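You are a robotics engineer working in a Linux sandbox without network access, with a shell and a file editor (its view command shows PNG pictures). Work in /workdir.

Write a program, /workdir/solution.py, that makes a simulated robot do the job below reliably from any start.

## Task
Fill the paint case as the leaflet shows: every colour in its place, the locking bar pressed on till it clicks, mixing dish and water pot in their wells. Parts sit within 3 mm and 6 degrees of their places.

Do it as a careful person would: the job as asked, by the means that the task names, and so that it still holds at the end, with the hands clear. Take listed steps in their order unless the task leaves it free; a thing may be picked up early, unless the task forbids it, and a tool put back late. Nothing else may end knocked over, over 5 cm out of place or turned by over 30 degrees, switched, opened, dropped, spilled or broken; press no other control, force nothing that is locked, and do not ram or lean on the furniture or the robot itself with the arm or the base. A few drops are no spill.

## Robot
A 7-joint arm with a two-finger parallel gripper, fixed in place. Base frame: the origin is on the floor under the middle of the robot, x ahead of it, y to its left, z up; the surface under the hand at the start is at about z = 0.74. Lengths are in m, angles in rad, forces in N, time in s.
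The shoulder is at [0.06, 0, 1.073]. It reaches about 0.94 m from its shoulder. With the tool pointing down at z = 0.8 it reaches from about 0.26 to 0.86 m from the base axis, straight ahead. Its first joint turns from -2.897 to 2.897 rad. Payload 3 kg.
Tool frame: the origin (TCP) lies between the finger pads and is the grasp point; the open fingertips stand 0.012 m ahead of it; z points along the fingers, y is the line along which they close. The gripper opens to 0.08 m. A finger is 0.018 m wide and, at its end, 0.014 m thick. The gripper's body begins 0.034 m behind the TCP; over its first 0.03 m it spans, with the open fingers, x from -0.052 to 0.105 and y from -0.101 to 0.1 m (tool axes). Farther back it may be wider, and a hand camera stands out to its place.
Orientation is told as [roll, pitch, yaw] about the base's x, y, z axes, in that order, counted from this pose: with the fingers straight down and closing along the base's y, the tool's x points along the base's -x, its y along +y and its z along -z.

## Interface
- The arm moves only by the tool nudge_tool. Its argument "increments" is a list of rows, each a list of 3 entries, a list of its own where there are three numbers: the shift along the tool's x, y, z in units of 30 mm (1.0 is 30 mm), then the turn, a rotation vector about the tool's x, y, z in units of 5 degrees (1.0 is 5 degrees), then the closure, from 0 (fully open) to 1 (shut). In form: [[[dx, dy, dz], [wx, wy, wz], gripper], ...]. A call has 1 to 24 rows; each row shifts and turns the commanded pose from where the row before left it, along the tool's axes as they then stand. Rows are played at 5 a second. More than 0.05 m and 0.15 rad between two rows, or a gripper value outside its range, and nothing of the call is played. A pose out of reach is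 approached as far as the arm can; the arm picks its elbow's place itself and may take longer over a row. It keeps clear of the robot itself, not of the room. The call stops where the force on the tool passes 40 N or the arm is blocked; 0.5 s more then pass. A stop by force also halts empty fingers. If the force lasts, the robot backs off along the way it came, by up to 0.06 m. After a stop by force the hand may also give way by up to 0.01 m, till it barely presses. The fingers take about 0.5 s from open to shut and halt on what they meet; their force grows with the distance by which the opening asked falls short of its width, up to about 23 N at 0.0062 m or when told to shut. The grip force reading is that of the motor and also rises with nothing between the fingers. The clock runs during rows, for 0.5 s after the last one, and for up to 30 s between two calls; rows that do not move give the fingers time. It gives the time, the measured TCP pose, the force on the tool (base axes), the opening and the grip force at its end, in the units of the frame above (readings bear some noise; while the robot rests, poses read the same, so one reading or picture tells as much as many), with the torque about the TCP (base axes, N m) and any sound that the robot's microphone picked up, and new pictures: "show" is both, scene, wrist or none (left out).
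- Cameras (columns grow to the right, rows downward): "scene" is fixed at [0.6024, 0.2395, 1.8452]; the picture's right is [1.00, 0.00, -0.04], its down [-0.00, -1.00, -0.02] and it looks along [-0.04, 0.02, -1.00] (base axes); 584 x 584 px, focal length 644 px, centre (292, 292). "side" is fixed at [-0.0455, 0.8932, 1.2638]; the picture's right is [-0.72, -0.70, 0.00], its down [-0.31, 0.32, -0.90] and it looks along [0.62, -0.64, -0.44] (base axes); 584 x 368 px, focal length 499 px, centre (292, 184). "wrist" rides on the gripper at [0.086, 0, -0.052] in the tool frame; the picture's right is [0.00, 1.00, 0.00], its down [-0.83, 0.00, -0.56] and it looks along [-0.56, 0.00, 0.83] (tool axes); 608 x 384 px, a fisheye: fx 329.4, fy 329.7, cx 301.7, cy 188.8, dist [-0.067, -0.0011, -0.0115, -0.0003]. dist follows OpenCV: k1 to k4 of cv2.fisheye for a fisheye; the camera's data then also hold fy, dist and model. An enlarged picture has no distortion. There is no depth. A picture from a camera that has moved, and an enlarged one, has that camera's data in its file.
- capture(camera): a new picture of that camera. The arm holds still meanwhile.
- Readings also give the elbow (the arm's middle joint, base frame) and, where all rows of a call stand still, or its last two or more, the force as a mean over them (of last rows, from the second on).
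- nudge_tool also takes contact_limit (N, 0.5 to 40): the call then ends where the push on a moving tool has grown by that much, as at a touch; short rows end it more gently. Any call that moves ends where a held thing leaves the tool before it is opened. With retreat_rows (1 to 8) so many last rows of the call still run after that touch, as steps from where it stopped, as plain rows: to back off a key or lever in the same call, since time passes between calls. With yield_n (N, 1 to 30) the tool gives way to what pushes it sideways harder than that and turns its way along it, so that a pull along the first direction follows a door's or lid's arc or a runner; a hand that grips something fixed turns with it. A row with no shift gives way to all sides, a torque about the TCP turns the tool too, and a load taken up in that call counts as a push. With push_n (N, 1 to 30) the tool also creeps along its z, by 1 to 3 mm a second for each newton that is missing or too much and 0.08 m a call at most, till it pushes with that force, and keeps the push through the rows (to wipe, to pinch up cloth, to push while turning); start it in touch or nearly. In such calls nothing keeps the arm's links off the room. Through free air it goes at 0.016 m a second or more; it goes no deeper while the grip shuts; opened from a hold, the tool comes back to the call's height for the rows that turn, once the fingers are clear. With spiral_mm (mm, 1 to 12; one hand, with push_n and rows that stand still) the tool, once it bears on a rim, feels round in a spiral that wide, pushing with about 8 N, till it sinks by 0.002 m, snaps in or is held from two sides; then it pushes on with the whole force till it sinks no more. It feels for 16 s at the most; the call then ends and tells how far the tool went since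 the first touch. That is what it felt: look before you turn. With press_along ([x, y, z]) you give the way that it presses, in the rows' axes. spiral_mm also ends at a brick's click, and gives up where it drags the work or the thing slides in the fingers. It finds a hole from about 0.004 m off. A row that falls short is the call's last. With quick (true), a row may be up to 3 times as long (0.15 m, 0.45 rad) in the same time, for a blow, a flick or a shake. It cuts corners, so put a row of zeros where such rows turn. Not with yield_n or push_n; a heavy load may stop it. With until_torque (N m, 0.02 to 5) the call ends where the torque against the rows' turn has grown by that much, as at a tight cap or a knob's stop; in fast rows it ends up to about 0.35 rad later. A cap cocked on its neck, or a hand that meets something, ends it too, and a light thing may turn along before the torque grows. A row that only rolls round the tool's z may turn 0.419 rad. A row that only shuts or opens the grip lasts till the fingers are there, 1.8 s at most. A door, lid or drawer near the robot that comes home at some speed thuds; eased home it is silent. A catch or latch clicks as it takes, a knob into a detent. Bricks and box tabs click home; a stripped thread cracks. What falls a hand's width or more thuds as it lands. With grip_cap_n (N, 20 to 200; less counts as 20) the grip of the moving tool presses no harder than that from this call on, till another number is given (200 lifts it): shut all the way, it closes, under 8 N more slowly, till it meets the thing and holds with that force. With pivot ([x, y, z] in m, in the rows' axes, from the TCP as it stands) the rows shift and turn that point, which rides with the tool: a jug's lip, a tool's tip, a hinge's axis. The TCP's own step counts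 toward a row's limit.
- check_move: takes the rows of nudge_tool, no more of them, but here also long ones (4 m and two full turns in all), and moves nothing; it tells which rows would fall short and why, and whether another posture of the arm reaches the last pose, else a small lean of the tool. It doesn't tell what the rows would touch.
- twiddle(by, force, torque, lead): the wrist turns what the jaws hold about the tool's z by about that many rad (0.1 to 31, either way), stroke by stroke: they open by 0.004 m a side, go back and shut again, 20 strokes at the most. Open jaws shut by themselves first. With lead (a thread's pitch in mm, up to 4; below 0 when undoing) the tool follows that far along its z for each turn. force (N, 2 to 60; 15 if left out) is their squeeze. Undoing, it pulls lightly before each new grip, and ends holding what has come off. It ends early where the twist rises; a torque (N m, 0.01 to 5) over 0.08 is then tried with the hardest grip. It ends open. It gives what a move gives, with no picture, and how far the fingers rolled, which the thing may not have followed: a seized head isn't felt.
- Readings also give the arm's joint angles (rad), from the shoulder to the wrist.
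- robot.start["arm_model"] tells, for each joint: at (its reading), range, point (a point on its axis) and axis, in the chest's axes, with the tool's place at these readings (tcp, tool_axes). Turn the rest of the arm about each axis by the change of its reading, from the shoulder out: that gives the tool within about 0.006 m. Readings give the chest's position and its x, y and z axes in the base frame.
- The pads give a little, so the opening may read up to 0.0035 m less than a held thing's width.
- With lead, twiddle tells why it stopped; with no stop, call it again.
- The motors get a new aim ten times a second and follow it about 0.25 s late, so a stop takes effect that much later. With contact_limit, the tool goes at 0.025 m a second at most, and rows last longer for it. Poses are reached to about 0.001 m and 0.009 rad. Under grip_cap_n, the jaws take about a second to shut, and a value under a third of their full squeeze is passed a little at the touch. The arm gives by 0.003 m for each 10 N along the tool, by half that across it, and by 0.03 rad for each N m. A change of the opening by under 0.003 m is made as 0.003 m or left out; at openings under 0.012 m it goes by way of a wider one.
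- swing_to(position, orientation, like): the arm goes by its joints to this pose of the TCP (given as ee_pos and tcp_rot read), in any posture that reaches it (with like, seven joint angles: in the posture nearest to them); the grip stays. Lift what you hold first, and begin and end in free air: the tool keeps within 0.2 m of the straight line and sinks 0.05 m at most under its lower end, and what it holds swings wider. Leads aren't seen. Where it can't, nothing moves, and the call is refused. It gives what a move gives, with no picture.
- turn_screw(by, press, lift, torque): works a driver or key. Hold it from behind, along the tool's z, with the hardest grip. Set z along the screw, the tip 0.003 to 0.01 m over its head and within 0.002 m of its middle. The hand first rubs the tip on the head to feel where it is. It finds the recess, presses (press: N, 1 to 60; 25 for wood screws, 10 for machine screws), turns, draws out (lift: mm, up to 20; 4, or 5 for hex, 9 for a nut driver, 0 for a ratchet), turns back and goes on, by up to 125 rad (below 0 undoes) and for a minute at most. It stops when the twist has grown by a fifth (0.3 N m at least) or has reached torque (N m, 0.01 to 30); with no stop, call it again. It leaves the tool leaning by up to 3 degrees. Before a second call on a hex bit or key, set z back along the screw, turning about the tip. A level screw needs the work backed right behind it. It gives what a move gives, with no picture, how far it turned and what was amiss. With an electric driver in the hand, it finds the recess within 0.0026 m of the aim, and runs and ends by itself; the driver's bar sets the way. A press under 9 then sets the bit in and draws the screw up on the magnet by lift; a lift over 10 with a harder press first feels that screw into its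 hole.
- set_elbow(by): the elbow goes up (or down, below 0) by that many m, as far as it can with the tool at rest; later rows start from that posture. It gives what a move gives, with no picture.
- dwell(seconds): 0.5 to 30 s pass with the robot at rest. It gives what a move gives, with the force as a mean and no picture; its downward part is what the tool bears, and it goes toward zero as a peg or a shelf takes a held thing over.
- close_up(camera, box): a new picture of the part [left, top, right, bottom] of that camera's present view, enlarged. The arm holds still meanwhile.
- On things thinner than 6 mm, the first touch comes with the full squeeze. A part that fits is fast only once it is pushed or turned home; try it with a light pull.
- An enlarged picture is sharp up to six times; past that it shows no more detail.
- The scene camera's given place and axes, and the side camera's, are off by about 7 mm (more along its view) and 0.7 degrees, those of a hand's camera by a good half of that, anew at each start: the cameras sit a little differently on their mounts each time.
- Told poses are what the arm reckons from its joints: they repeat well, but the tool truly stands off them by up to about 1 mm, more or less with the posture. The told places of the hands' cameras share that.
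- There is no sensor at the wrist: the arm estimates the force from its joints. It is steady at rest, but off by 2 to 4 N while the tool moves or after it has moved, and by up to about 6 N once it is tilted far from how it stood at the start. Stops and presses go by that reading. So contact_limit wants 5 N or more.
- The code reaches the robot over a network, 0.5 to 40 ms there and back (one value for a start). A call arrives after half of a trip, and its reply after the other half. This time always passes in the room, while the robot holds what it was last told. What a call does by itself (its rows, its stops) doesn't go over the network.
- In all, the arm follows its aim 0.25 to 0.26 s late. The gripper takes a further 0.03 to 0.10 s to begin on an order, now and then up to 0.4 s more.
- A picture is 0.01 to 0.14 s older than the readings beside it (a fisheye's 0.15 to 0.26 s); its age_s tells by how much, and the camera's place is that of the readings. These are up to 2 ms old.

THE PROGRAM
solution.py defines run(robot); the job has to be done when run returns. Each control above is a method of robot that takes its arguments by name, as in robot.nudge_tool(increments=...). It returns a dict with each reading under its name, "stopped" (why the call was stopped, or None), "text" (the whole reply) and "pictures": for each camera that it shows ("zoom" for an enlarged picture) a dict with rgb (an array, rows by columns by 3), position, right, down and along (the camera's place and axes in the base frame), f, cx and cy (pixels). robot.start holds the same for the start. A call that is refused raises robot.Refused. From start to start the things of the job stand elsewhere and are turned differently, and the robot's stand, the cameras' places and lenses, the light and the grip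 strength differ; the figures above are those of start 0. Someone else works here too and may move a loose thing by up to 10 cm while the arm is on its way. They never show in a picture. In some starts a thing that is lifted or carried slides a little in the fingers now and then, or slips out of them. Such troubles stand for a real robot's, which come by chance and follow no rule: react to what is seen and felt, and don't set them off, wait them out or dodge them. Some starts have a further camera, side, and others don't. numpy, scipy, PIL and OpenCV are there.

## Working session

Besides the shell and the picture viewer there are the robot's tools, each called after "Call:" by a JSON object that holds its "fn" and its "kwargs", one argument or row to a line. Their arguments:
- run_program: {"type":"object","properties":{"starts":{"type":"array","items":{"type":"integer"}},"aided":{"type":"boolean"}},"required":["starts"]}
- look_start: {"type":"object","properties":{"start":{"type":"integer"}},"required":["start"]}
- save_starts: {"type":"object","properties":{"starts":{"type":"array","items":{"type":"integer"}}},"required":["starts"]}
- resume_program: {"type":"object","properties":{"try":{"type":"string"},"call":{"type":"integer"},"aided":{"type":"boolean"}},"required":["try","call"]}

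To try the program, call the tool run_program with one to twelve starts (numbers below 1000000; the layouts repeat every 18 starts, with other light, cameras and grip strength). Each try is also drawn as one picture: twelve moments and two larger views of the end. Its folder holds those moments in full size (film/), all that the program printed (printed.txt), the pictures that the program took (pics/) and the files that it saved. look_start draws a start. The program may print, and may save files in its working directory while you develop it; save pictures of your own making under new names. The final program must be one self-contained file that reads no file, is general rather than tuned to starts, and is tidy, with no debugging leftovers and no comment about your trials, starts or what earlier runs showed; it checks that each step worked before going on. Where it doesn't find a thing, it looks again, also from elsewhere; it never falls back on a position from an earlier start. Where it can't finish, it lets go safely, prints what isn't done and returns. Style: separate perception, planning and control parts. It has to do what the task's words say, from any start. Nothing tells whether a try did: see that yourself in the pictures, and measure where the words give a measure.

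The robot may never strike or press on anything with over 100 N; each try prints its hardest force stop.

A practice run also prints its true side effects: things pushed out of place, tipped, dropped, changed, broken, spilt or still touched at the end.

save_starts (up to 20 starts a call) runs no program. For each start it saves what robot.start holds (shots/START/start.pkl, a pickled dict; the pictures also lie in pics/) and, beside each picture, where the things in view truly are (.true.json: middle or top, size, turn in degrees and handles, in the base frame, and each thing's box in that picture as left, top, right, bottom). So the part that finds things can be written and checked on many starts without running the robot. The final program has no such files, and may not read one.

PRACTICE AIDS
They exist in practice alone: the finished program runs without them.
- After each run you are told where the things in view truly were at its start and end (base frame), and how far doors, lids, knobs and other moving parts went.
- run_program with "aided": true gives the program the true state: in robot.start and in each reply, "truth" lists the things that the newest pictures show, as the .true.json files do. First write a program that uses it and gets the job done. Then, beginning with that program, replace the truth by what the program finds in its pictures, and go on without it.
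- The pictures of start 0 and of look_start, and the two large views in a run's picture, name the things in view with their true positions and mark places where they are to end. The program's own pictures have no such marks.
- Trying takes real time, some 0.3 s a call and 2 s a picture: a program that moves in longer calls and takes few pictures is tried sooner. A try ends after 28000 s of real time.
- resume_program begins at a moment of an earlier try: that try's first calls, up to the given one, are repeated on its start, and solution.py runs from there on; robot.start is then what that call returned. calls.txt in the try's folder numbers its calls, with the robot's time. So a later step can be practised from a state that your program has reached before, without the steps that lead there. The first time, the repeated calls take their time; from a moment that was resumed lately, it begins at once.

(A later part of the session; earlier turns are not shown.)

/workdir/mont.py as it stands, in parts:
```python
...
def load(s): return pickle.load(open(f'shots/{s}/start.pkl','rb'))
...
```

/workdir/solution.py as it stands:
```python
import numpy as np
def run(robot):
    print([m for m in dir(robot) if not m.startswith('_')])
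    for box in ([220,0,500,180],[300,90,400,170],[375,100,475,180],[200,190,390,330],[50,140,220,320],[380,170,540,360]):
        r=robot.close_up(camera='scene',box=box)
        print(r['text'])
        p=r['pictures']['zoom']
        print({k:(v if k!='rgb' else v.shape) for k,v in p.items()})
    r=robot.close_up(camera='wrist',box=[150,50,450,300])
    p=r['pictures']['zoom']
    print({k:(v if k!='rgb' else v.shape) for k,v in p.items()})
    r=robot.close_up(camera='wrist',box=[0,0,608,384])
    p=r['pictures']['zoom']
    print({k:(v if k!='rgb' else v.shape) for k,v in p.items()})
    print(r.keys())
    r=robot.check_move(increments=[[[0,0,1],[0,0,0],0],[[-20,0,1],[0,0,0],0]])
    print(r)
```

Call:
{"fn": "run_program", "kwargs": {
  "starts": [9]
}}

```text
start 9: the program ran to its end; ended at 0 s after 9 calls; force stops 0; side effects: none; picture: runs/002_start9/film.png
truly, at the start (base frame, m): paint case middle [0.599, 0.406, 0.755], turned -46.0 degrees; white paint pan middle [0.732, 0.251, 0.754], turned -46.0 degrees; yellow paint pan middle [0.375, 0.635, 0.754], turned 81.0 degrees; orange paint pan middle [0.709, 0.122, 0.754], turned 83.0 degrees; red paint pan middle [0.358, 0.511, 0.754], turned -99.0 degrees; pink paint pan middle [0.409, 0.6, 0.754], turned 35.0 degrees; purple paint pan middle [0.781, 0.103, 0.754], turned -51.0 degrees; blue paint pan middle [0.682, 0.202, 0.754], turned -53.0 degrees; teal paint pan middle [0.875, 0.139, 0.754], turned -68.0 degrees; green paint pan middle [0.484, 0.598, 0.754], turned -37.0 degrees; brown paint pan middle [0.803, 0.209, 0.754], turned 29.0 degrees; grey paint pan middle [0.428, 0.654, 0.754], turned -51.0 degrees; black paint pan middle [0.435, 0.548, 0.754], turned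 -43.0 degrees; mixing dish middle [0.852, 0.272, 0.754], turned -42.0 degrees; water pot middle [0.516, 0.672, 0.771], turned -45.0 degrees; locking bar middle [0.35, 0.682, 0.757], turned 45.0 degrees
truly, at the end (base frame, m): paint case middle [0.599, 0.406, 0.755], turned -46.0 degrees; white paint pan middle [0.732, 0.251, 0.754], turned -46.0 degrees; yellow paint pan middle [0.375, 0.635, 0.754], turned 81.0 degrees; orange paint pan middle [0.709, 0.122, 0.754], turned 83.0 degrees; red paint pan middle [0.358, 0.511, 0.754], turned -99.0 degrees; pink paint pan middle [0.409, 0.6, 0.754], turned 35.0 degrees; purple paint pan middle [0.781, 0.103, 0.754], turned -51.0 degrees; blue paint pan middle [0.682, 0.202, 0.754], turned -53.0 degrees; teal paint pan middle [0.875, 0.139, 0.754], turned -68.0 degrees; green paint pan middle [0.484, 0.598, 0.754], turned -37.0 degrees; brown paint pan middle [0.803, 0.209, 0.754], turned 29.0 degrees; grey paint pan middle [0.428, 0.654, 0.754], turned -51.0 degrees; black paint pan middle [0.435, 0.548, 0.754], turned -43.0 degrees; mixing dish middle [0.852, 0.272, 0.754], turned -42.0 degrees; water pot middle [0.516, 0.672, 0.771], turned -45.0 degrees; locking bar middle [0.35, 0.682, 0.757], turned 45.0 degrees
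: 609.0, 'age_s': 0.024, 'rgb': (584, 584, 3)}
5.84 times; it has an f, cx and cy of its own
{'position': array([0.3418, 0.0868, 1.8014]), 'right': array([ 0.769 , -0.6392,  0.    ]), 'down': array([-0.6054, -0.7284, -0.3207]), 'along': array([ 0.205 ,  0.2466, -0.9472]), 'f': 3816.1, 'cx': -46.7, 'cy': 1238.1, 'age_s': 0.054, 'rgb': (584, 584, 3)}
5.84 times; it has an f, cx and cy of its own
{'position': array([0.3418, 0.0868, 1.8014]), 'right': array([ 0.769 , -0.6392,  0.    ]), 'down': array([-0.6054, -0.7284, -0.3207]), 'along': array([ 0.205 ,  0.2466, -0.9472]), 'f': 3816.1, 'cx': -484.7, 'cy': 1179.7, 'age_s': 0.041, 'rgb': (584, 584, 3)}
3.07 times; it has an f, cx and cy of its own
{'position': array([0.3418, 0.0868, 1.8014]), 'right': array([ 0.769 , -0.6392,  0.    ]), 'down': array([-0.6054, -0.7284, -0.3207]), 'along': array([ 0.205 ,  0.2466, -0.9472]), 'f': 2008.5, 'cx': 282.8, 'cy': 390.4, 'age_s': 0.037, 'rgb': (584, 584, 3)}
3.24 times; it has an f, cx and cy of its own
{'position': array([0.3418, 0.0868, 1.8014]), 'right': array([ 0.769 , -0.6392,  0.    ]), 'down': array([-0.6054, -0.7284, -0.3207]), 'along': array([ 0.205 ,  0.2466, -0.9472]), 'f': 2120.1, 'cx': 801.4, 'cy': 493.2, 'age_s': 0.024, 'rgb': (584, 584, 3)}
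3.07 times; it has an f, cx and cy of its own
{'position': array([0.3418, 0.0868, 1.8014]), 'right': array([ 0.769 , -0.6392,  0.    ]), 'down': array([-0.6054, -0.7284, -0.3207]), 'along': array([ 0.205 ,  0.2466, -0.9472]), 'f': 2008.5, 'cx': -224.4, 'cy': 375.0, 'age_s': 0.054, 'rgb': (584, 584, 3)}
{'position': array([0.3115, 0.1025, 1.1212]), 'right': array([0.0042, 1.    , 0.003 ]), 'down': array([ 0.8258, -0.0052,  0.5639]), 'along': array([ 5.639e-01,  1.000e-04, -8.258e-01]), 'f': 558.2, 'cx': 308.1, 'cy': 335.6, 'age_s': 0.176, 'rgb': (608, 608, 3)}
{'position': array([0.3115, 0.1025, 1.1212]), 'right': array([0.0042, 1.    , 0.003 ]), 'down': array([ 0.8258, -0.0052,  0.5638]), 'along': array([ 5.639e-01,  1.000e-04, -8.258e-01]), 'f': 141.7, 'cx': 303.8, 'cy': 303.8, 'age_s': 0.172, 'rgb': (608, 608, 3)}
dict_keys(['stopped', 'text', '0.43 times; it has an f, cx and cy of its own', 'pictures'])
{'stopped': None, 'text': 'would fall short: row 2 (row 2: the arm is stretched; short by 0.152 m and 0.0 rad; no clear posture reaches the last pose from here)', 'would fall short': 'row 2 (row 2: the arm is stretched; short by 0.152 m and 0.0 rad; no clear posture reaches the last pose from here)', 'pictures': {}}
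```

```bash
cd /workdir; ls -R runs/002_start9; cat runs/002_start9/printed.txt | head -5; cat runs/002_start9/calls.txt; cd runs/002_start9/pics; python3 -c "
import cv2,glob,numpy as np
f=sorted(glob.glob('*zoom*.png'))
print(f)
ims=[cv2.imread(x) for x in f[:6]]
cv2.imwrite('/workdir/v/a.png',np.vstack([np.hstack(ims[:3]),np.hstack(ims[3:6])]))
"
```

```text
runs/002_start9:
calls.txt
film
film.png
pics
printed.txt
solution.py

runs/002_start9/film:
00_0s.png
01_0s.png
02_0s.png
03_0s.png
04_0s.png
05_0s.png
06_0s.png
07_0s.png
08_0s.png
09_0s.png
10_0s.png
11_0s.png

runs/002_start9/pics:
000_scene.json
000_scene.png
000_side.json
000_side.png
000_wrist.json
000_wrist.png
001_zoom.json
001_zoom.png
002_zoom.json
002_zoom.png
003_zoom.json
003_zoom.png
004_zoom.json
004_zoom.png
005_zoom.json
005_zoom.png
006_zoom.json
006_zoom.png
007_zoom.json
007_zoom.png
008_zoom.json
008_zoom.png
['Refused', 'start']
2.09 times; it has an f, cx and cy of its own
{'position': array([0.3418, 0.0868, 1.8014]), 'right': array([ 0.769 , -0.6392,  0.    ]), 'down': array([-0.6054, -0.7284, -0.3207]), 'along': array([ 0.205 ,  0.2466, -0.9472]), 'f': 1362.9, 'cx': 150.2, 'cy': 609.0, 'age_s': 0.024, 'rgb': (584, 584, 3)}
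5.84 times; it has an f, cx and cy of its own
{'position': array([0.3418, 0.0868, 1.8014]), 'right': array([ 0.769 , -0.6392,  0.    ]), 'down': array([-0.6054, -0.7284, -0.3207]), 'along': array([ 0.205 ,  0.2466, -0.9472]), 'f': 3816.1, 'cx': -46.7, 'cy': 1238.1, 'age_s': 0.054, 'rgb': (584, 584, 3)}
1 0.0 s close_up
2 0.1 s close_up
3 0.1 s close_up
4 0.1 s close_up
5 0.1 s close_up
6 0.2 s close_up
7 0.2 s close_up
8 0.2 s close_up
9 0.2 s check_move
['001_zoom.png', '002_zoom.png', '003_zoom.png', '004_zoom.png', '005_zoom.png', '006_zoom.png', '007_zoom.png', '008_zoom.png']
```

View /workdir/v/a.png

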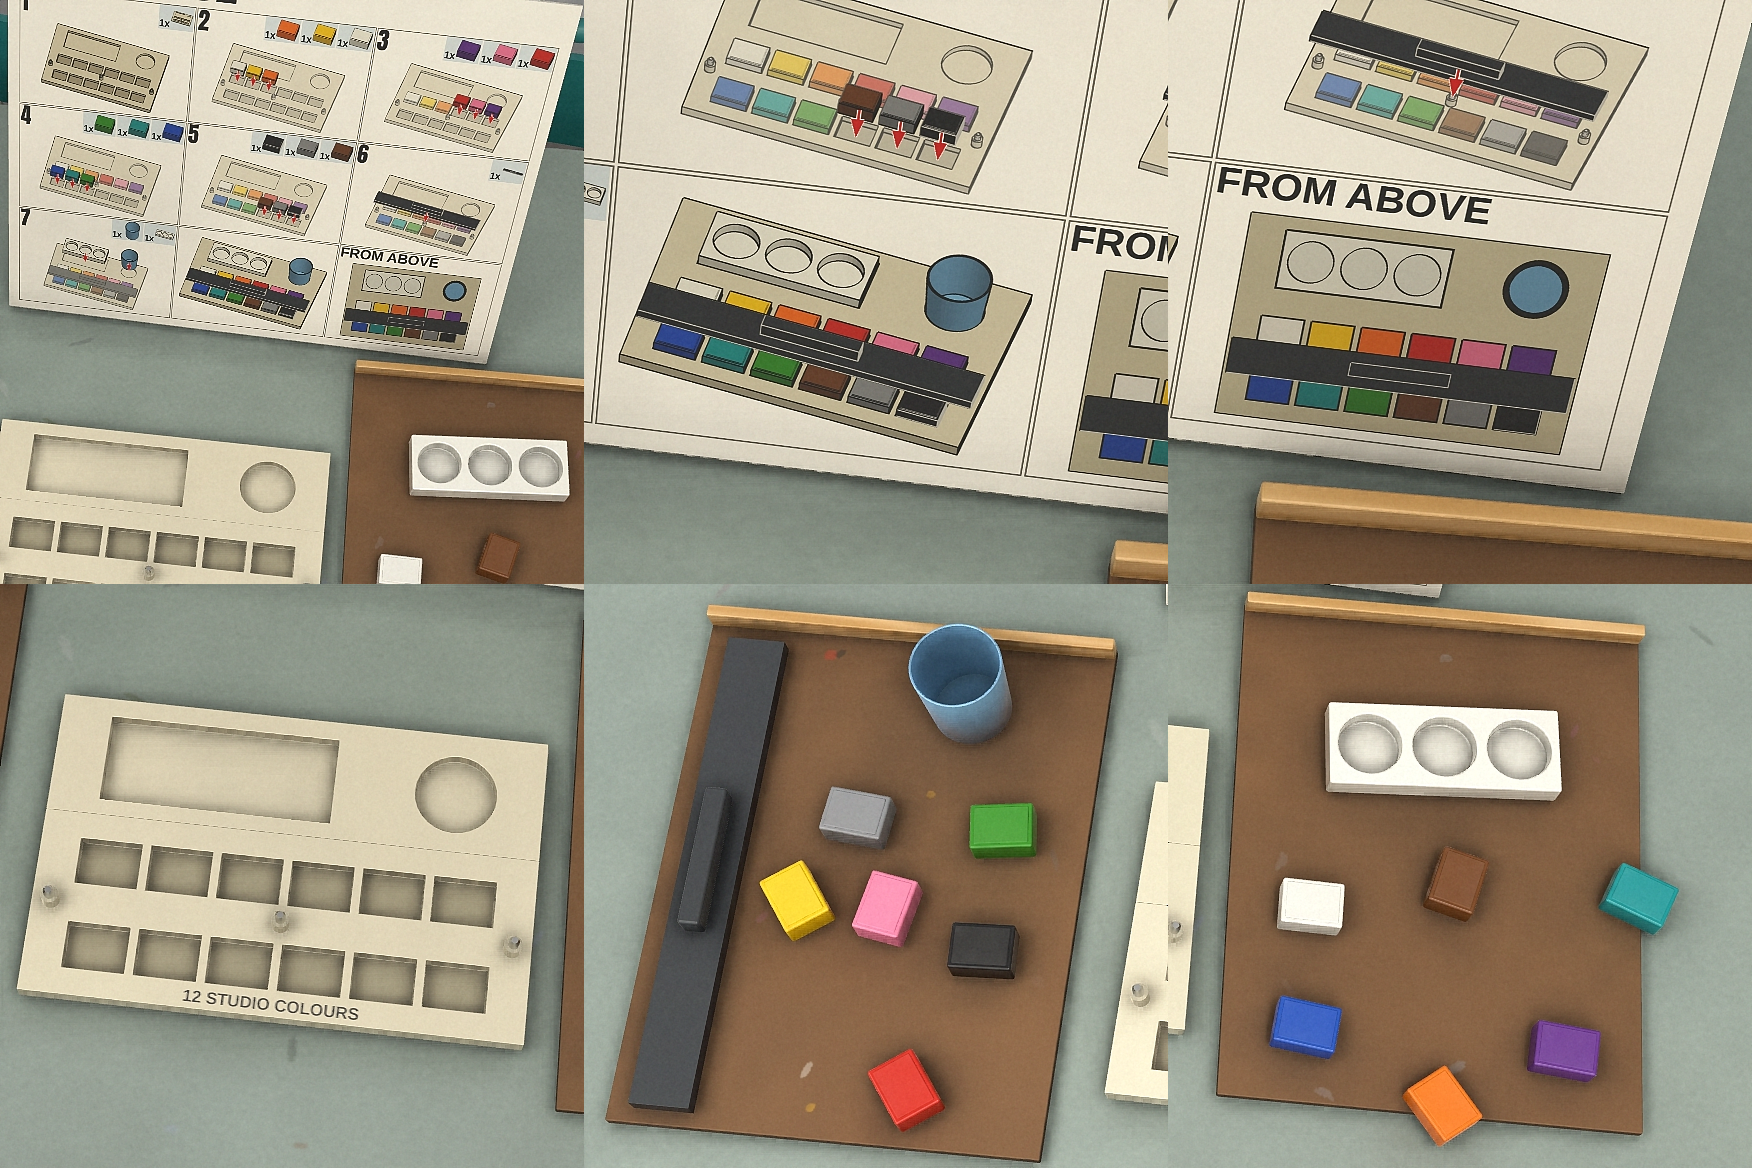

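```bash
cd /workdir; python3 -c "
import pickle,json,numpy as np
for s in range(18):
    d=pickle.load(open(f'shots/{s}/start.pkl','rb'))
    m=d['arm_model']
    t=json.load(open(f'shots/{s}/pics/000_scene.true.json'))['things']
    sh=np.array(d['chest position'])+np.array(d['chest axes']).T@np.array(m['point'][0])
    far=sorted([(round(float(np.hypot(*(np.array(x['centre'])-sh)[:2])),3),x['name'].split()[0]) for x in t])[::-1]
    P=np.array([x['centre'][:2] for x in t if 'pan' in x['name']])
    D=np.linalg.norm(P[:,None]-P[None],axis=2)+np.eye(12)
    print(s,sh.round(3),d['chest axes'][0],far[:4],far[-1],D.min().round(3))
"; cat runs/002_start9/pics/007_zoom.json
```

```text
0 [0.06  0.    1.073] [1.0, 0.0, 0.0] [(0.853, 'locking'), (0.85, 'water'), (0.806, 'grey'), (0.777, 'pink')] (0.446, 'orange') 0.054
1 [0.06  0.    1.073] [1.0, 0.0, 0.0] [(0.859, 'water'), (0.827, 'locking'), (0.815, 'grey'), (0.778, 'green')] (0.526, 'orange') 0.049
2 [ 0.06  -0.     1.073] [1.0, 0.0, 0.0] [(0.837, 'water'), (0.819, 'locking'), (0.801, 'grey'), (0.757, 'green')] (0.475, 'purple') 0.055
3 [0.06  0.    1.073] [1.0, 0.0, 0.0] [(0.859, 'water'), (0.827, 'locking'), (0.816, 'grey'), (0.778, 'green')] (0.527, 'blue') 0.054
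4 [0.06  0.    1.073] [1.0, 0.0, 0.0] [(0.837, 'water'), (0.819, 'locking'), (0.772, 'grey'), (0.757, 'green')] (0.517, 'blue') 0.051
5 [ 0.06  -0.     1.073] [1.0, 0.0, 0.0] [(0.836, 'water'), (0.799, 'mixing'), (0.784, 'locking'), (0.764, 'purple')] (0.577, 'blue') 0.057
6 [ 0.06  -0.     1.073] [1.0, -0.0002, 0.0] [(0.839, 'mixing'), (0.817, 'teal'), (0.812, 'water'), (0.778, 'brown')] (0.546, 'yellow') 0.053
7 [0.06  0.    1.073] [1.0, 0.0, 0.0] [(0.821, 'water'), (0.817, 'locking'), (0.791, 'grey'), (0.748, 'red')] (0.42, 'blue') 0.046
8 [0.06  0.    1.073] [1.0, 0.0, 0.0] [(0.872, 'water'), (0.837, 'locking'), (0.826, 'grey'), (0.771, 'mixing')] (0.55, 'blue') 0.054
9 [0.06  0.    1.073] [1.0, 0.0, 0.0] [(0.837, 'mixing'), (0.827, 'teal'), (0.812, 'water'), (0.772, 'brown')] (0.591, 'red') 0.049
10 [ 0.06  -0.     1.073] [1.0, 0.0, 0.0] [(0.838, 'mixing'), (0.812, 'water'), (0.792, 'teal'), (0.748, 'white')] (0.567, 'yellow') 0.049
11 [0.06  0.    1.073] [1.0, 0.0, 0.0] [(0.817, 'locking'), (0.791, 'grey'), (0.742, 'green'), (0.725, 'pink')] (0.46, 'orange') 0.052
12 [ 0.06  -0.     1.073] [1.0, 0.0, 0.0] [(0.836, 'water'), (0.799, 'mixing'), (0.784, 'locking'), (0.784, 'grey')] (0.595, 'yellow') 0.058
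13 [ 0.06  -0.     1.073] [1.0, 0.0, 0.0] [(0.821, 'water'), (0.817, 'locking'), (0.791, 'grey'), (0.742, 'green')] (0.419, 'blue') 0.053
14 [0.06  0.    1.073] [1.0, 0.0, 0.0] [(0.79, 'locking'), (0.735, 'green'), (0.732, 'pink'), (0.727, 'water')] (0.497, 'orange') 0.064
15 [ 0.06  -0.     1.073] [1.0, 0.0, 0.0] [(0.814, 'water'), (0.787, 'locking'), (0.773, 'grey'), (0.704, 'red')] (0.488, 'blue') 0.063
16 [0.06  0.    1.073] [1.0, 0.0, 0.0] [(0.794, 'water'), (0.782, 'locking'), (0.76, 'grey'), (0.715, 'green')] (0.454, 'blue') 0.061
17 [0.06  0.    1.073] [1.0, 0.0, 0.0] [(0.814, 'water'), (0.786, 'locking'), (0.772, 'grey'), (0.734, 'green')] (0.539, 'orange') 0.049
{"position": [0.3115, 0.1025, 1.1212], "right": [0.0042, 1.0, 0.003], "down": [0.8258, -0.0052, 0.5639], "along": [0.5639, 0.0001, -0.8258], "f": 558.2, "cx": 308.1, "cy": 335.6, "age_s": 0.176}
```

View /workdir/v/m_side_0.png

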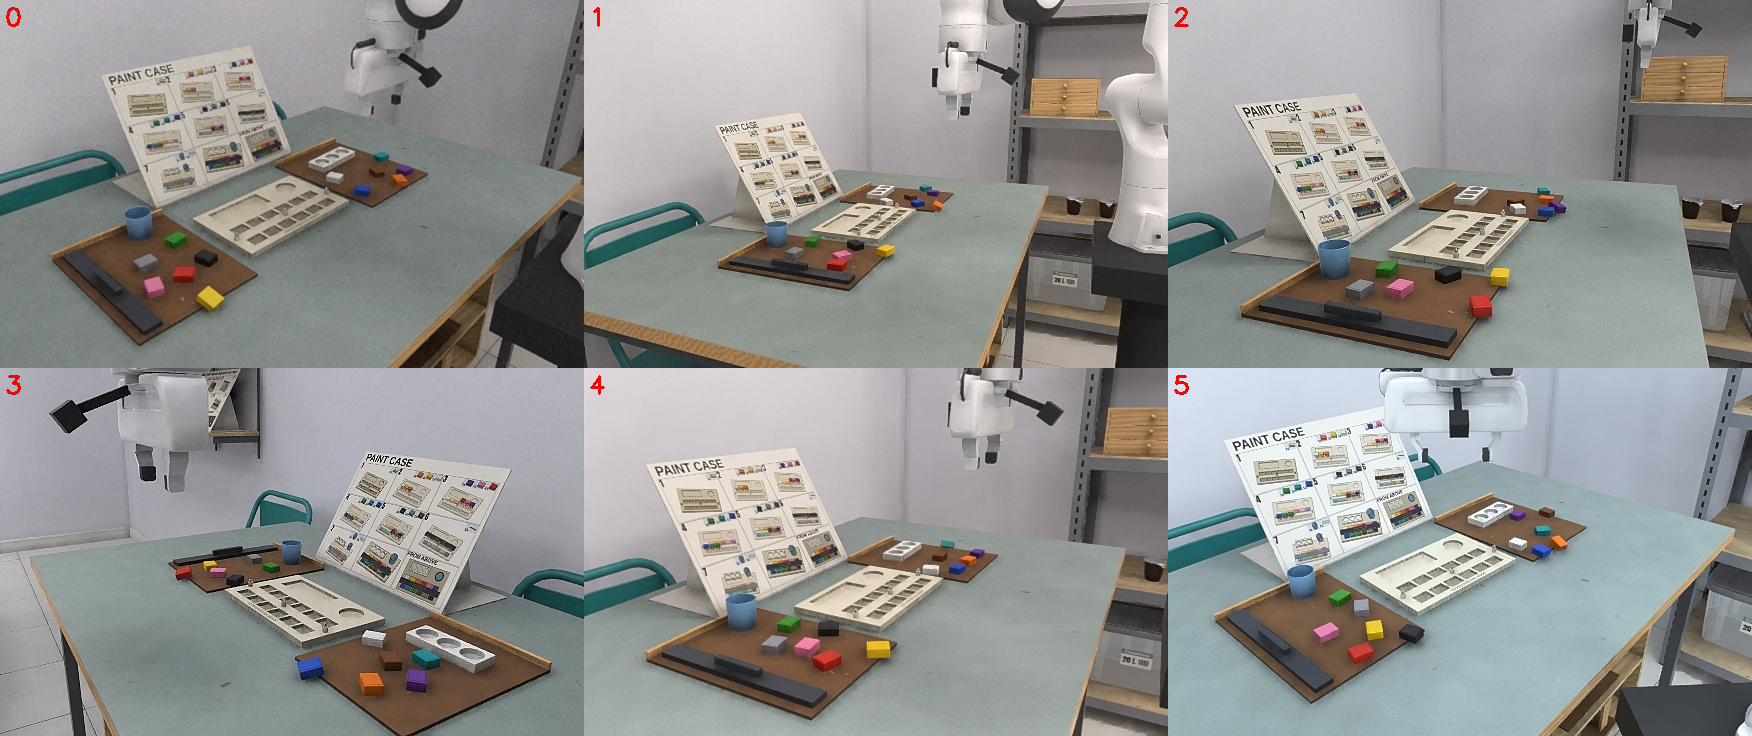

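View /workdir/runs/002_start9/film.png

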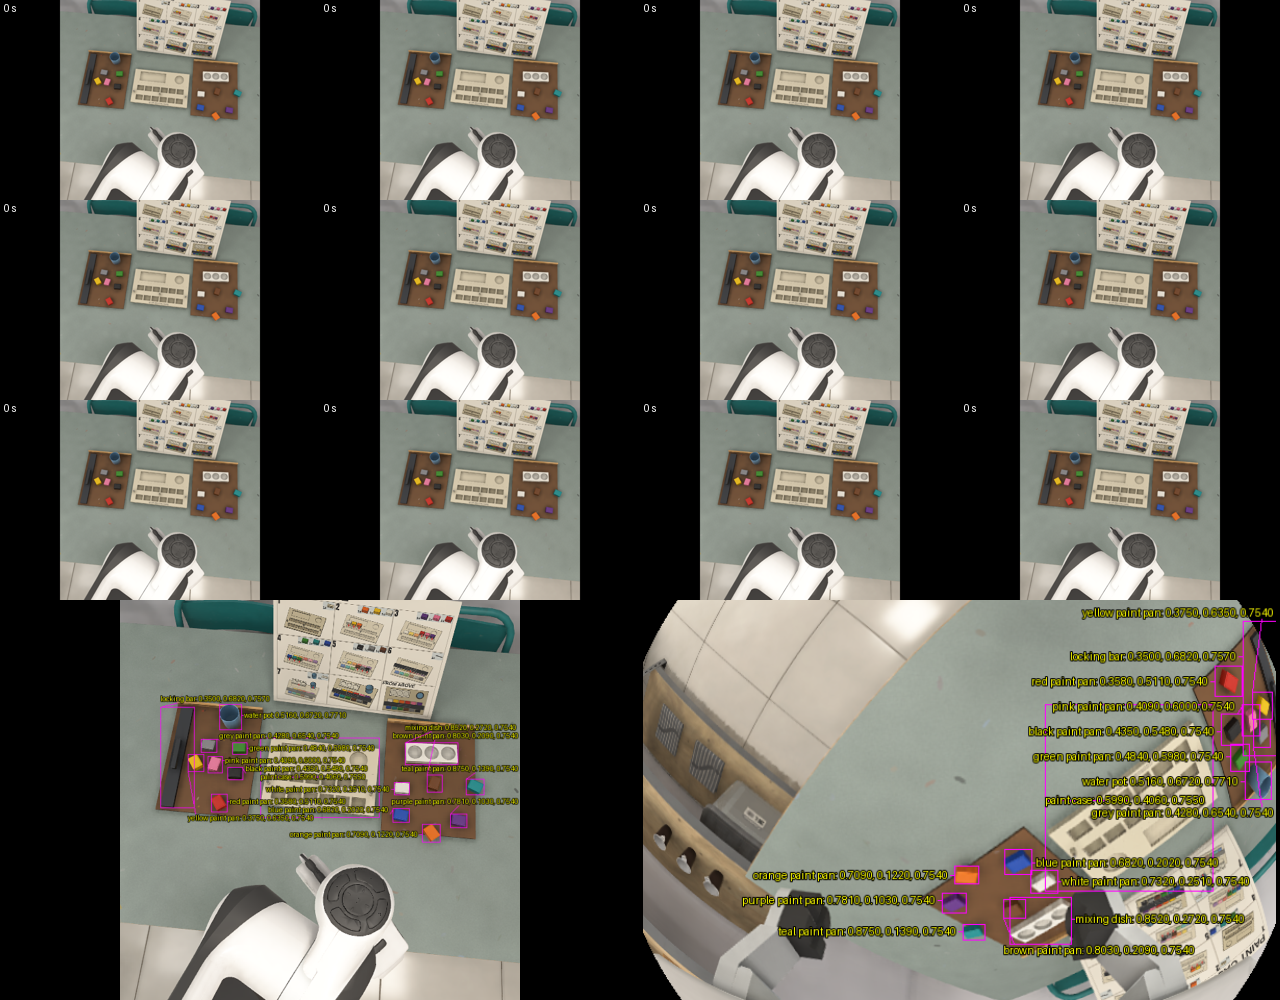

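```bash
cd /workdir; mkdir -p dev; cat > dev/base.py <<'E'
import numpy as np, pickle
from scipy.spatial.transform import Rotation as Rot
R0=np.diag([-1.,1,-1])
def rot_of(rpy): return Rot.from_euler('xyz',rpy).as_matrix()@R0
def down(yaw,pitch=0,roll=0):
    return Rot.from_euler('z',yaw).as_matrix()@Rot.from_euler('y',pitch).as_matrix()@Rot.from_euler('x',roll).as_matrix()@R0
class Arm:
    def __init__(s,robot):
        s.r=robot; s.read(robot.start); s.g=0.; s.log=[]
    def read(s,r):
        s.last=r; s.p=np.array(r['ee_pos']); s.R=rot_of(r['tcp_rot'])
    def goto(s,p,R,g=None,step=0.04,hold=1,frm=None,**kw):
        if g is not None: s.g=g
        p=np.array(p,float)
        p0,Rs=(s.p,s.R) if frm is None else frm
        w=Rot.from_matrix(Rs.T@R).as_rotvec()
        n=int(max(1,np.ceil(np.linalg.norm(p-p0)/step),np.ceil(np.linalg.norm(w)/0.14)))
        rows=[];Rc=Rs
        for i in range(n):
            rows.append([list(Rc.T@(p-p0)/n/0.03),list(w/n/np.radians(5)),s.g])
            Rc=Rc@Rot.from_rotvec(w/n).as_matrix()
        rows+=[[[0,0,0],[0,0,0],s.g]]*hold
        for i in range(0,len(rows),24):
            r=s.r.nudge_tool(increments=rows[i:i+24],**kw); s.read(r)
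        print('goto',p.round(4),'err mm',((s.p-p)*1e3).round(2),'rot mrad',(Rot.from_matrix(s.R@R.T).as_rotvec()*1e3).round(1),'F',r['wrist_force'],'w',r['gripper_width'],r['gripper_force'],r['stopped'],r['clock'])
        return r
    def pic(s,cam='wrist',box=None):
        r=s.r.capture(camera=cam) if box is None else s.r.close_up(camera=cam,box=box)
        p=r['pictures'][cam if box is None else 'zoom']
        s.log.append(dict(cam=cam,box=box,pic=p,p=s.p,R=s.R,truth=r.get('truth')))
        return r
    def save(s): pickle.dump(s.log,open('log.pkl','wb'))
E
cat > dev/e1.py <<'E'
def run(robot):
    a=Arm(robot)
    r=a.goto([0.62,0.27,0.93],down(0)); print(r['text'])
    for i in range(3):
        r=robot.nudge_tool(increments=[[[0,0,0],[0,0,0],0]]); print(r['ee_pos'],r['tcp_rot'],r['wrist_force'])
    r=a.pic(); print(r['text'], r.keys()); print({k:v for k,v in r['pictures']['wrist'].items() if k!='rgb'})
    r=a.pic(); print({k:v for k,v in r['pictures']['wrist'].items() if k!='rgb'})
    a.pic(box=[104,0,504,384])
    for p,R in [([0.62,0.34,0.84],down(0)),([0.62,0.20,0.84],down(0)),([0.62,0.27,0.88],down(-1.57)),([0.62,0.27,0.88],down(1.57)),([0.62,0.34,0.84],down(1.57)),([0.60,0.27,0.86],down(0,0.5)),([0.60,0.27,0.80],down(0,-0.5))]:
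        a.goto(p,R); a.goto(p,R); a.goto(p,R)
        r=a.pic(); c=r['pictures']['wrist']; print('cam in tool',a.R.T@(c['position']-a.p), a.R.T@c['along'],a.R.T@c['right'])
        a.pic(box=[154,40,454,340])
    a.goto([0.45,0.0,0.95],down(0))
    a.pic('scene'); a.pic('scene',[230,190,420,380]); a.pic('scene',[260,190,360,290]); a.pic('scene',[260,280,360,380])
    a.save()
E
cat dev/base.py dev/e1.py > solution.py
```

```text
(no output)
```

Call:
{"fn": "run_program", "kwargs": {
  "starts": [0],
  "aided": true
}}

```text
start 0: the program ran to its end; ended at 39 s after 47 calls; force stops 0; side effects: none; picture: runs/003_start0/film.png
truly, at the start (base frame, m): paint case middle [0.62, 0.27, 0.755], turned -90.0 degrees; white paint pan middle [0.622, 0.067, 0.754], turned -164.0 degrees; yellow paint pan middle [0.482, 0.539, 0.753], turned 12.0 degrees; orange paint pan middle [0.505, -0.026, 0.754], turned 146.0 degrees; red paint pan middle [0.564, 0.531, 0.754], turned -137.0 degrees; pink paint pan middle [0.571, 0.585, 0.754], turned 161.0 degrees; purple paint pan middle [0.525, -0.08, 0.754], turned -96.0 degrees; blue paint pan middle [0.535, 0.075, 0.754], turned 27.0 degrees; teal paint pan middle [0.615, -0.11, 0.754], turned -100.0 degrees; green paint pan middle [0.665, 0.48, 0.754], turned -82.0 degrees; brown paint pan middle [0.57, -0.028, 0.754], turned 152.0 degrees; grey paint pan middle [0.64, 0.559, 0.754], turned -93.0 degrees; black paint pan middle [0.577, 0.476, 0.754], turned 13.0 degrees; mixing dish middle [0.695, -0.01, 0.754], turned -87.0 degrees; water pot middle [0.74, 0.51, 0.771], turned -90.0 degrees; locking bar middle [0.63, 0.635, 0.757], turned 0.0 degrees
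truly, at the end (base frame, m): paint case middle [0.62, 0.27, 0.755], turned -90.0 degrees; white paint pan middle [0.622, 0.067, 0.754], turned -164.0 degrees; yellow paint pan middle [0.482, 0.539, 0.753], turned 12.0 degrees; orange paint pan middle [0.505, -0.026, 0.754], turned 146.0 degrees; red paint pan middle [0.564, 0.531, 0.754], turned -137.0 degrees; pink paint pan middle [0.571, 0.585, 0.754], turned 161.0 degrees; purple paint pan middle [0.525, -0.08, 0.754], turned -96.0 degrees; blue paint pan middle [0.535, 0.075, 0.754], turned 27.0 degrees; teal paint pan middle [0.615, -0.11, 0.754], turned -100.0 degrees; green paint pan middle [0.665, 0.48, 0.754], turned -82.0 degrees; brown paint pan middle [0.57, -0.028, 0.754], turned 152.0 degrees; grey paint pan middle [0.64, 0.559, 0.754], turned -93.0 degrees; black paint pan middle [0.577, 0.476, 0.754], turned 13.0 degrees; mixing dish middle [0.695, -0.01, 0.754], turned -87.0 degrees; water pot middle [0.74, 0.51, 0.771], turned -90.0 degrees; locking bar middle [0.63, 0.635, 0.757], turned 0.0 degrees
217e-03]
goto [0.62 0.27 0.88] err mm [ 0.5 -0.2  0. ] rot mrad [ 7.  5. -1.] F [1.7, -0.3, 1.7] w 0.0801 0.1 None 14.2
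goto [0.62 0.27 0.88] err mm [ 0.4 -0.4  1. ] rot mrad [-2. -3.  1.] F [0.9, -1.4, 2.9] w 0.0801 0.1 None 15.1
goto [0.62 0.27 0.88] err mm [-0.3  0.7 -0.5] rot mrad [-2. -3.  1.] F [1.1, -1.2, 0.9] w 0.0801 0.0 None 16.1
cam in tool [ 0.08639712 -0.0004881  -0.0521746 ] [-5.60952092e-01  8.05598397e-04  8.27929702e-01] [ 9.56709037e-05  1.00000930e+00 -1.00018044e-03]
goto [0.62 0.27 0.88] err mm [ 0.1  0.  -0.8] rot mrad [ 0.  3. -2.] F [1.4, 0.5, 1.9] w 0.0801 0.1 None 21.5
goto [0.62 0.27 0.88] err mm [-0.1  0.3  0.4] rot mrad [ 0.  3. -4.] F [1.2, 0.4, 1.4] w 0.0801 0.0 None 22.4
goto [0.62 0.27 0.88] err mm [-0.2  0.3  0.4] rot mrad [ 0. -5.  4.] F [1.2, 0.7, 1.0] w 0.0801 0.0 None 23.4
cam in tool [ 0.08619828  0.00041515 -0.05220273] [-5.63490060e-01  1.25277382e-04  8.26109700e-01] [1.29630918e-03 1.00002528e+00 6.99903160e-04]
goto [0.62 0.34 0.84] err mm [-0.2 -0.1 -0.4] rot mrad [3. 2. 4.] F [0.5, -2.4, 2.0] w 0.0801 0.1 None 24.8
goto [0.62 0.34 0.84] err mm [-0.2 -0.2 -0.4] rot mrad [ 3.  2. -6.] F [0.9, -3.0, 2.4] w 0.0801 0.0 None 25.7
goto [0.62 0.34 0.84] err mm [-0.1 -0.1  0.8] rot mrad [-5.  1.  2.] F [0.9, -1.8, 1.5] w 0.0801 0.0 None 26.6
cam in tool [ 0.08616174  0.00025557 -0.05216962] [-0.56314172  0.00110075  0.82639615] [ 1.40280772e-03  1.00000320e+00 -2.92999268e-04]
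goto [0.6  0.27 0.86] err mm [ 0.   0.3 -1.1] rot mrad [-0. -4. -2.] F [1.5, -0.7, -0.2] w 0.0801 0.1 None 29.9
goto [0.6  0.27 0.86] err mm [ 0.2 -0.6  0.7] rot mrad [ 0.  5. -2.] F [1.2, -1.3, 0.2] w 0.0801 0.1 None 30.8
goto [0.6  0.27 0.86] err mm [-0.2  0.5 -0.2] rot mrad [ 0. -4.  7.] F [2.2, -0.2, 0.8] w 0.0801 0.0 None 31.7
cam in tool [ 0.08673805  0.0002612  -0.0518712 ] [-0.56297979  0.00138735  0.82646629] [ 1.23421443e-03  1.00002940e+00 -8.10265816e-04]
goto [0.6  0.27 0.8 ] err mm [ 0.4 -0.1  0.2] rot mrad [ 0.  2. -3.] F [0.7, -2.1, 1.9] w 0.0801 0.1 None 34.3
goto [0.6  0.27 0.8 ] err mm [ 0.4 -0.1  0.2] rot mrad [ 0.  2. -3.] F [0.8, -1.8, 1.8] w 0.0801 0.0 None 35.2
goto [0.6  0.27 0.8 ] err mm [-0.9 -0.4 -1. ] rot mrad [ 0. -3.  2.] F [1.1, -1.7, 1.4] w 0.0801 0.0 None 36.2
cam in tool [ 0.08664024  0.0004024  -0.05246358] [-5.61740948e-01  1.79975880e-05  8.27368211e-01] [-9.64135614e-05  1.00000200e+00 -1.75226782e-04]
goto [0.45 0.   0.95] err mm [0.6 0.6 0. ] rot mrad [ 2. -2. -2.] F [2.2, -1.5, 1.1] w 0.0801 0.1 None 38.8
```

```bash
cd /workdir; cat runs/003_start0/printed.txt | cut -c1-420; ls runs/003_start0 runs/003_start0/pics; cat > dev/sheet.py <<'E'
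import cv2,glob,sys,numpy as np
def sheet(files,out,cols=3,w=584,h=None):
    ims=[]
    for f in files:
        im=cv2.imread(f); s=w/im.shape[1]; im=cv2.resize(im,None,fx=s,fy=s,interpolation=cv2.INTER_AREA if s<1 else cv2.INTER_CUBIC)
        cv2.putText(im,f.split('/')[-1][:-4],(4,18),0,0.55,(0,0,255),2); ims.append(im)
    rows=[]
    for i in range(0,len(ims),cols):
        r=ims[i:i+cols]; H=max(x.shape[0] for x in r)
        r=[np.pad(x,((0,H-x.shape[0]),(0,0),(0,0))) for x in r]
        r=np.hstack(r); rows.append(np.pad(r,((0,0),(0,cols*ims[0].shape[1]-r.shape[1]),(0,0))))
    cv2.imwrite(out,np.vstack(rows))
if __name__=='__main__':
    sheet(sys.argv[4:],sys.argv[1],int(sys.argv[2]),int(sys.argv[3]))
E
python3 dev/sheet.py v/a.png 3 608 $(ls runs/003_start0/pics/*wrist.png | tail -9);  python3 dev/sheet.py v/b.png 3 608 $(ls runs/003_start0/pics/*zoom.png | head -9)
```

```text
goto [0.62 0.27 0.93] err mm [ 0.4  0.1 -0.5] rot mrad [-2.  0.  0.] F [1.8, -1.3, 0.0] w 0.0801 0.1 None 2.0
clock: 2.0
ee_pos: [0.6204, 0.2701, 0.9295]
tcp_rot: [-0.002, 0.0, 0.0]
wrist_force: [1.8, -1.3, 0.0]
moment: [0.07, 0.23, -0.14]
gripper_width: 0.0801
gripper_force: 0.1
joint angles: [0.37, 0.386, 0.084, 1.927, -0.045, 0.831, 0.478]
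elbow: [0.2389, 0.077, 1.3352]
joints allow a turn about the tool's z of: [1.745, -4.712]
chest position: [-0.0001, -0.0, 1.073]
chest axes: [[1.0, 0.0, 0.0], [0.0, 1.0, 0.0], [0.0, 0.0, 1.0]]
[0.6204, 0.2698, 0.9297] [0.0, -0.002, 0.0] [1.7, -1.5, -0.1]
[0.6204, 0.2698, 0.9298] [0.0, -0.002, 0.0] [1.6, -1.3, -0.1]
[0.6204, 0.2698, 0.9297] [0.0, -0.002, 0.0] [1.6, -1.3, -0.2]
taken dict_keys(['stopped', 'text', 'taken', 'truth', 'pictures'])
{'position': array([0.5333, 0.27  , 0.9818]), 'right': array([-8.e-04,  1.e+00,  2.e-04]), 'down': array([8.261e-01, 6.000e-04, 5.637e-01]), 'along': array([ 5.637e-01,  7.000e-04, -8.261e-01]), 'f': 329.4, 'cx': 301.7, 'cy': 188.8, 'fy': 329.7, 'dist': array([-0.067 , -0.0011, -0.0115, -0.0003]), 'model': 'fisheye', 'age_s': 0.233}
{'position': array([0.5333, 0.27  , 0.9818]), 'right': array([-8.e-04,  1.e+00,  2.e-04]), 'down': array([8.261e-01, 6.000e-04, 5.637e-01]), 'along': array([ 5.637e-01,  7.000e-04, -8.261e-01]), 'f': 329.4, 'cx': 301.7, 'cy': 188.8, 'fy': 329.7, 'dist': array([-0.067 , -0.0011, -0.0115, -0.0003]), 'model': 'fisheye', 'age_s': 0.23}
goto [0.62 0.34 0.84] err mm [-0.3 -0.1  0.3] rot mrad [-2. -2.  2.] F [1.7, -0.1, 0.8] w 0.0801 0.1 None 5.6
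goto [0.62 0.34 0.84] err mm [-0.4 -0.2  0.2] rot mrad [ 0. -2.  2.] F [1.5, -0.1, 0.6] w 0.0801 0.1 None 6.5
goto [0.62 0.34 0.84] err mm [ 0.2 -0.1 -0.4] rot mrad [-0.  7.  2.] F [0.9, -1.0, 0.6] w 0.0801 0.2 None 7.5
cam in tool [ 0.08676691  0.0003728  -0.05219392] [-5.61904316e-01 -4.12200659e-04  8.27186968e-01] [-9.99276172e-04  1.00000000e+00 -1.06997498e-04]
goto [0.62 0.2  0.84] err mm [-1.   0.3  0.1] rot mrad [ 4. -1. -5.] F [1.6, -1.2, -0.7] w 0.0801 0.1 None 9.1
goto [0.62 0.2  0.84] err mm [ 0.8 -0.7 -0.7] rot mrad [ 2. -1. -4.] F [1.2, -1.8, -0.1] w 0.0801 0.1 None 10.0
goto [0.62 0.2  0.84] err mm [-0.6  0.6  0.2] rot mrad [-8. -2.  5.] F [2.0, 0.2, -0.2] w 0.0801 0.1 None 11.0
cam in tool [ 0.08689234  0.00041598 -0.05237889] [-0.56253262  0.00219292  0.82673563] [ 1.10756876e-04  1.00002420e+00 -2.60040217e-03]
goto [0.62 0.27 0.88] err mm [ 0.5 -0.2  0. ] rot mrad [ 7.  5. -1.] F [1.7, -0.3, 1.7] w 0.0801 0.1 None 14.2
goto [0.62 0.27 0.88] err mm [ 0.4 -0.4  1. ] rot mrad [-2. -3.  1.] F [0.9, -1.4, 2.9] w 0.0801 0.1 None 15.1
goto [0.62 0.27 0.88] err mm [-0.3  0.7 -0.5] rot mrad [-2. -3.  1.] F [1.1, -1.2, 0.9] w 0.0801 0.0 None 16.1
cam in tool [ 0.08639712 -0.0004881  -0.0521746 ] [-5.60952092e-01  8.05598397e-04  8.27929702e-01] [ 9.56709037e-05  1.00000930e+00 -1.00018044e-03]
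goto [0.62 0.27 0.88] err mm [ 0.1  0.  -0.8] rot mrad [ 0.  3. -2.] F [1.4, 0.5, 1.9] w 0.0801 0.1 None 21.5
goto [0.62 0.27 0.88] err mm [-0.1  0.3  0.4] rot mrad [ 0.  3. -4.] F [1.2, 0.4, 1.4] w 0.0801 0.0 None 22.4
goto [0.62 0.27 0.88] err mm [-0.2  0.3  0.4] rot mrad [ 0. -5.  4.] F [1.2, 0.7, 1.0] w 0.0801 0.0 None 23.4
cam in tool [ 0.08619828  0.00041515 -0.05220273] [-5.63490060e-01  1.25277382e-04  8.26109700e-01] [1.29630918e-03 1.00002528e+00 6.99903160e-04]
goto [0.62 0.34 0.84] err mm [-0.2 -0.1 -0.4] rot mrad [3. 2. 4.] F [0.5, -2.4, 2.0] w 0.0801 0.1 None 24.8
goto [0.62 0.34 0.84] err mm [-0.2 -0.2 -0.4] rot mrad [ 3.  2. -6.] F [0.9, -3.0, 2.4] w 0.0801 0.0 None 25.7
goto [0.62 0.34 0.84] err mm [-0.1 -0.1  0.8] rot mrad [-5.  1.  2.] F [0.9, -1.8, 1.5] w 0.0801 0.0 None 26.6
cam in tool [ 0.08616174  0.00025557 -0.05216962] [-0.56314172  0.00110075  0.82639615] [ 1.40280772e-03  1.00000320e+00 -2.92999268e-04]
goto [0.6  0.27 0.86] err mm [ 0.   0.3 -1.1] rot mrad [-0. -4. -2.] F [1.5, -0.7, -0.2] w 0.0801 0.1 None 29.9
goto [0.6  0.27 0.86] err mm [ 0.2 -0.6  0.7] rot mrad [ 0.  5. -2.] F [1.2, -1.3, 0.2] w 0.0801 0.1 None 30.8
goto [0.6  0.27 0.86] err mm [-0.2  0.5 -0.2] rot mrad [ 0. -4.  7.] F [2.2, -0.2, 0.8] w 0.0801 0.0 None 31.7
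cam in tool [ 0.08673805  0.0002612  -0.0518712 ] [-0.56297979  0.00138735  0.82646629] [ 1.23421443e-03  1.00002940e+00 -8.10265816e-04]
goto [0.6  0.27 0.8 ] err mm [ 0.4 -0.1  0.2] rot mrad [ 0.  2. -3.] F [0.7, -2.1, 1.9] w 0.0801 0.1 None 34.3
goto [0.6  0.27 0.8 ] err mm [ 0.4 -0.1  0.2] rot mrad [ 0.  2. -3.] F [0.8, -1.8, 1.8] w 0.0801 0.0 None 35.2
goto [0.6  0.27 0.8 ] err mm [-0.9 -0.4 -1. ] rot mrad [ 0. -3.  2.] F [1.1, -1.7, 1.4] w 0.0801 0.0 None 36.2
cam in tool [ 0.08664024  0.0004024  -0.05246358] [-5.61740948e-01  1.79975880e-05  8.27368211e-01] [-9.64135614e-05  1.00000200e+00 -1.75226782e-04]
goto [0.45 0.   0.95] err mm [0.6 0.6 0. ] rot mrad [ 2. -2. -2.] F [2.2, -1.5, 1.1] w 0.0801 0.1 None 38.8
runs/003_start0:
calls.txt
film
film.png
log.pkl
pics
printed.txt
solution.py

runs/003_start0/pics:
000_scene.json
000_scene.png
000_side.json
000_side.png
000_wrist.json
000_wrist.png
005_wrist.json
005_wrist.png
006_wrist.json
006_wrist.png
007_zoom.json
007_zoom.png
012_wrist.json
012_wrist.png
013_zoom.json
013_zoom.png
018_wrist.json
018_wrist.png
019_zoom.json
019_zoom.png
024_wrist.json
024_wrist.png
025_zoom.json
025_zoom.png
030_wrist.json
030_wrist.png
031_zoom.json
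031_zoom.png
036_wrist.json
036_wrist.png
037_zoom.json
037_zoom.png
042_wrist.json
042_wrist.png
043_zoom.json
043_zoom.png
047_wrist.json
047_wrist.png
048_zoom.json
048_zoom.png
051_scene.json
051_scene.png
052_zoom.json
052_zoom.png
053_zoom.json
053_zoom.png
054_zoom.json
054_zoom.png
```

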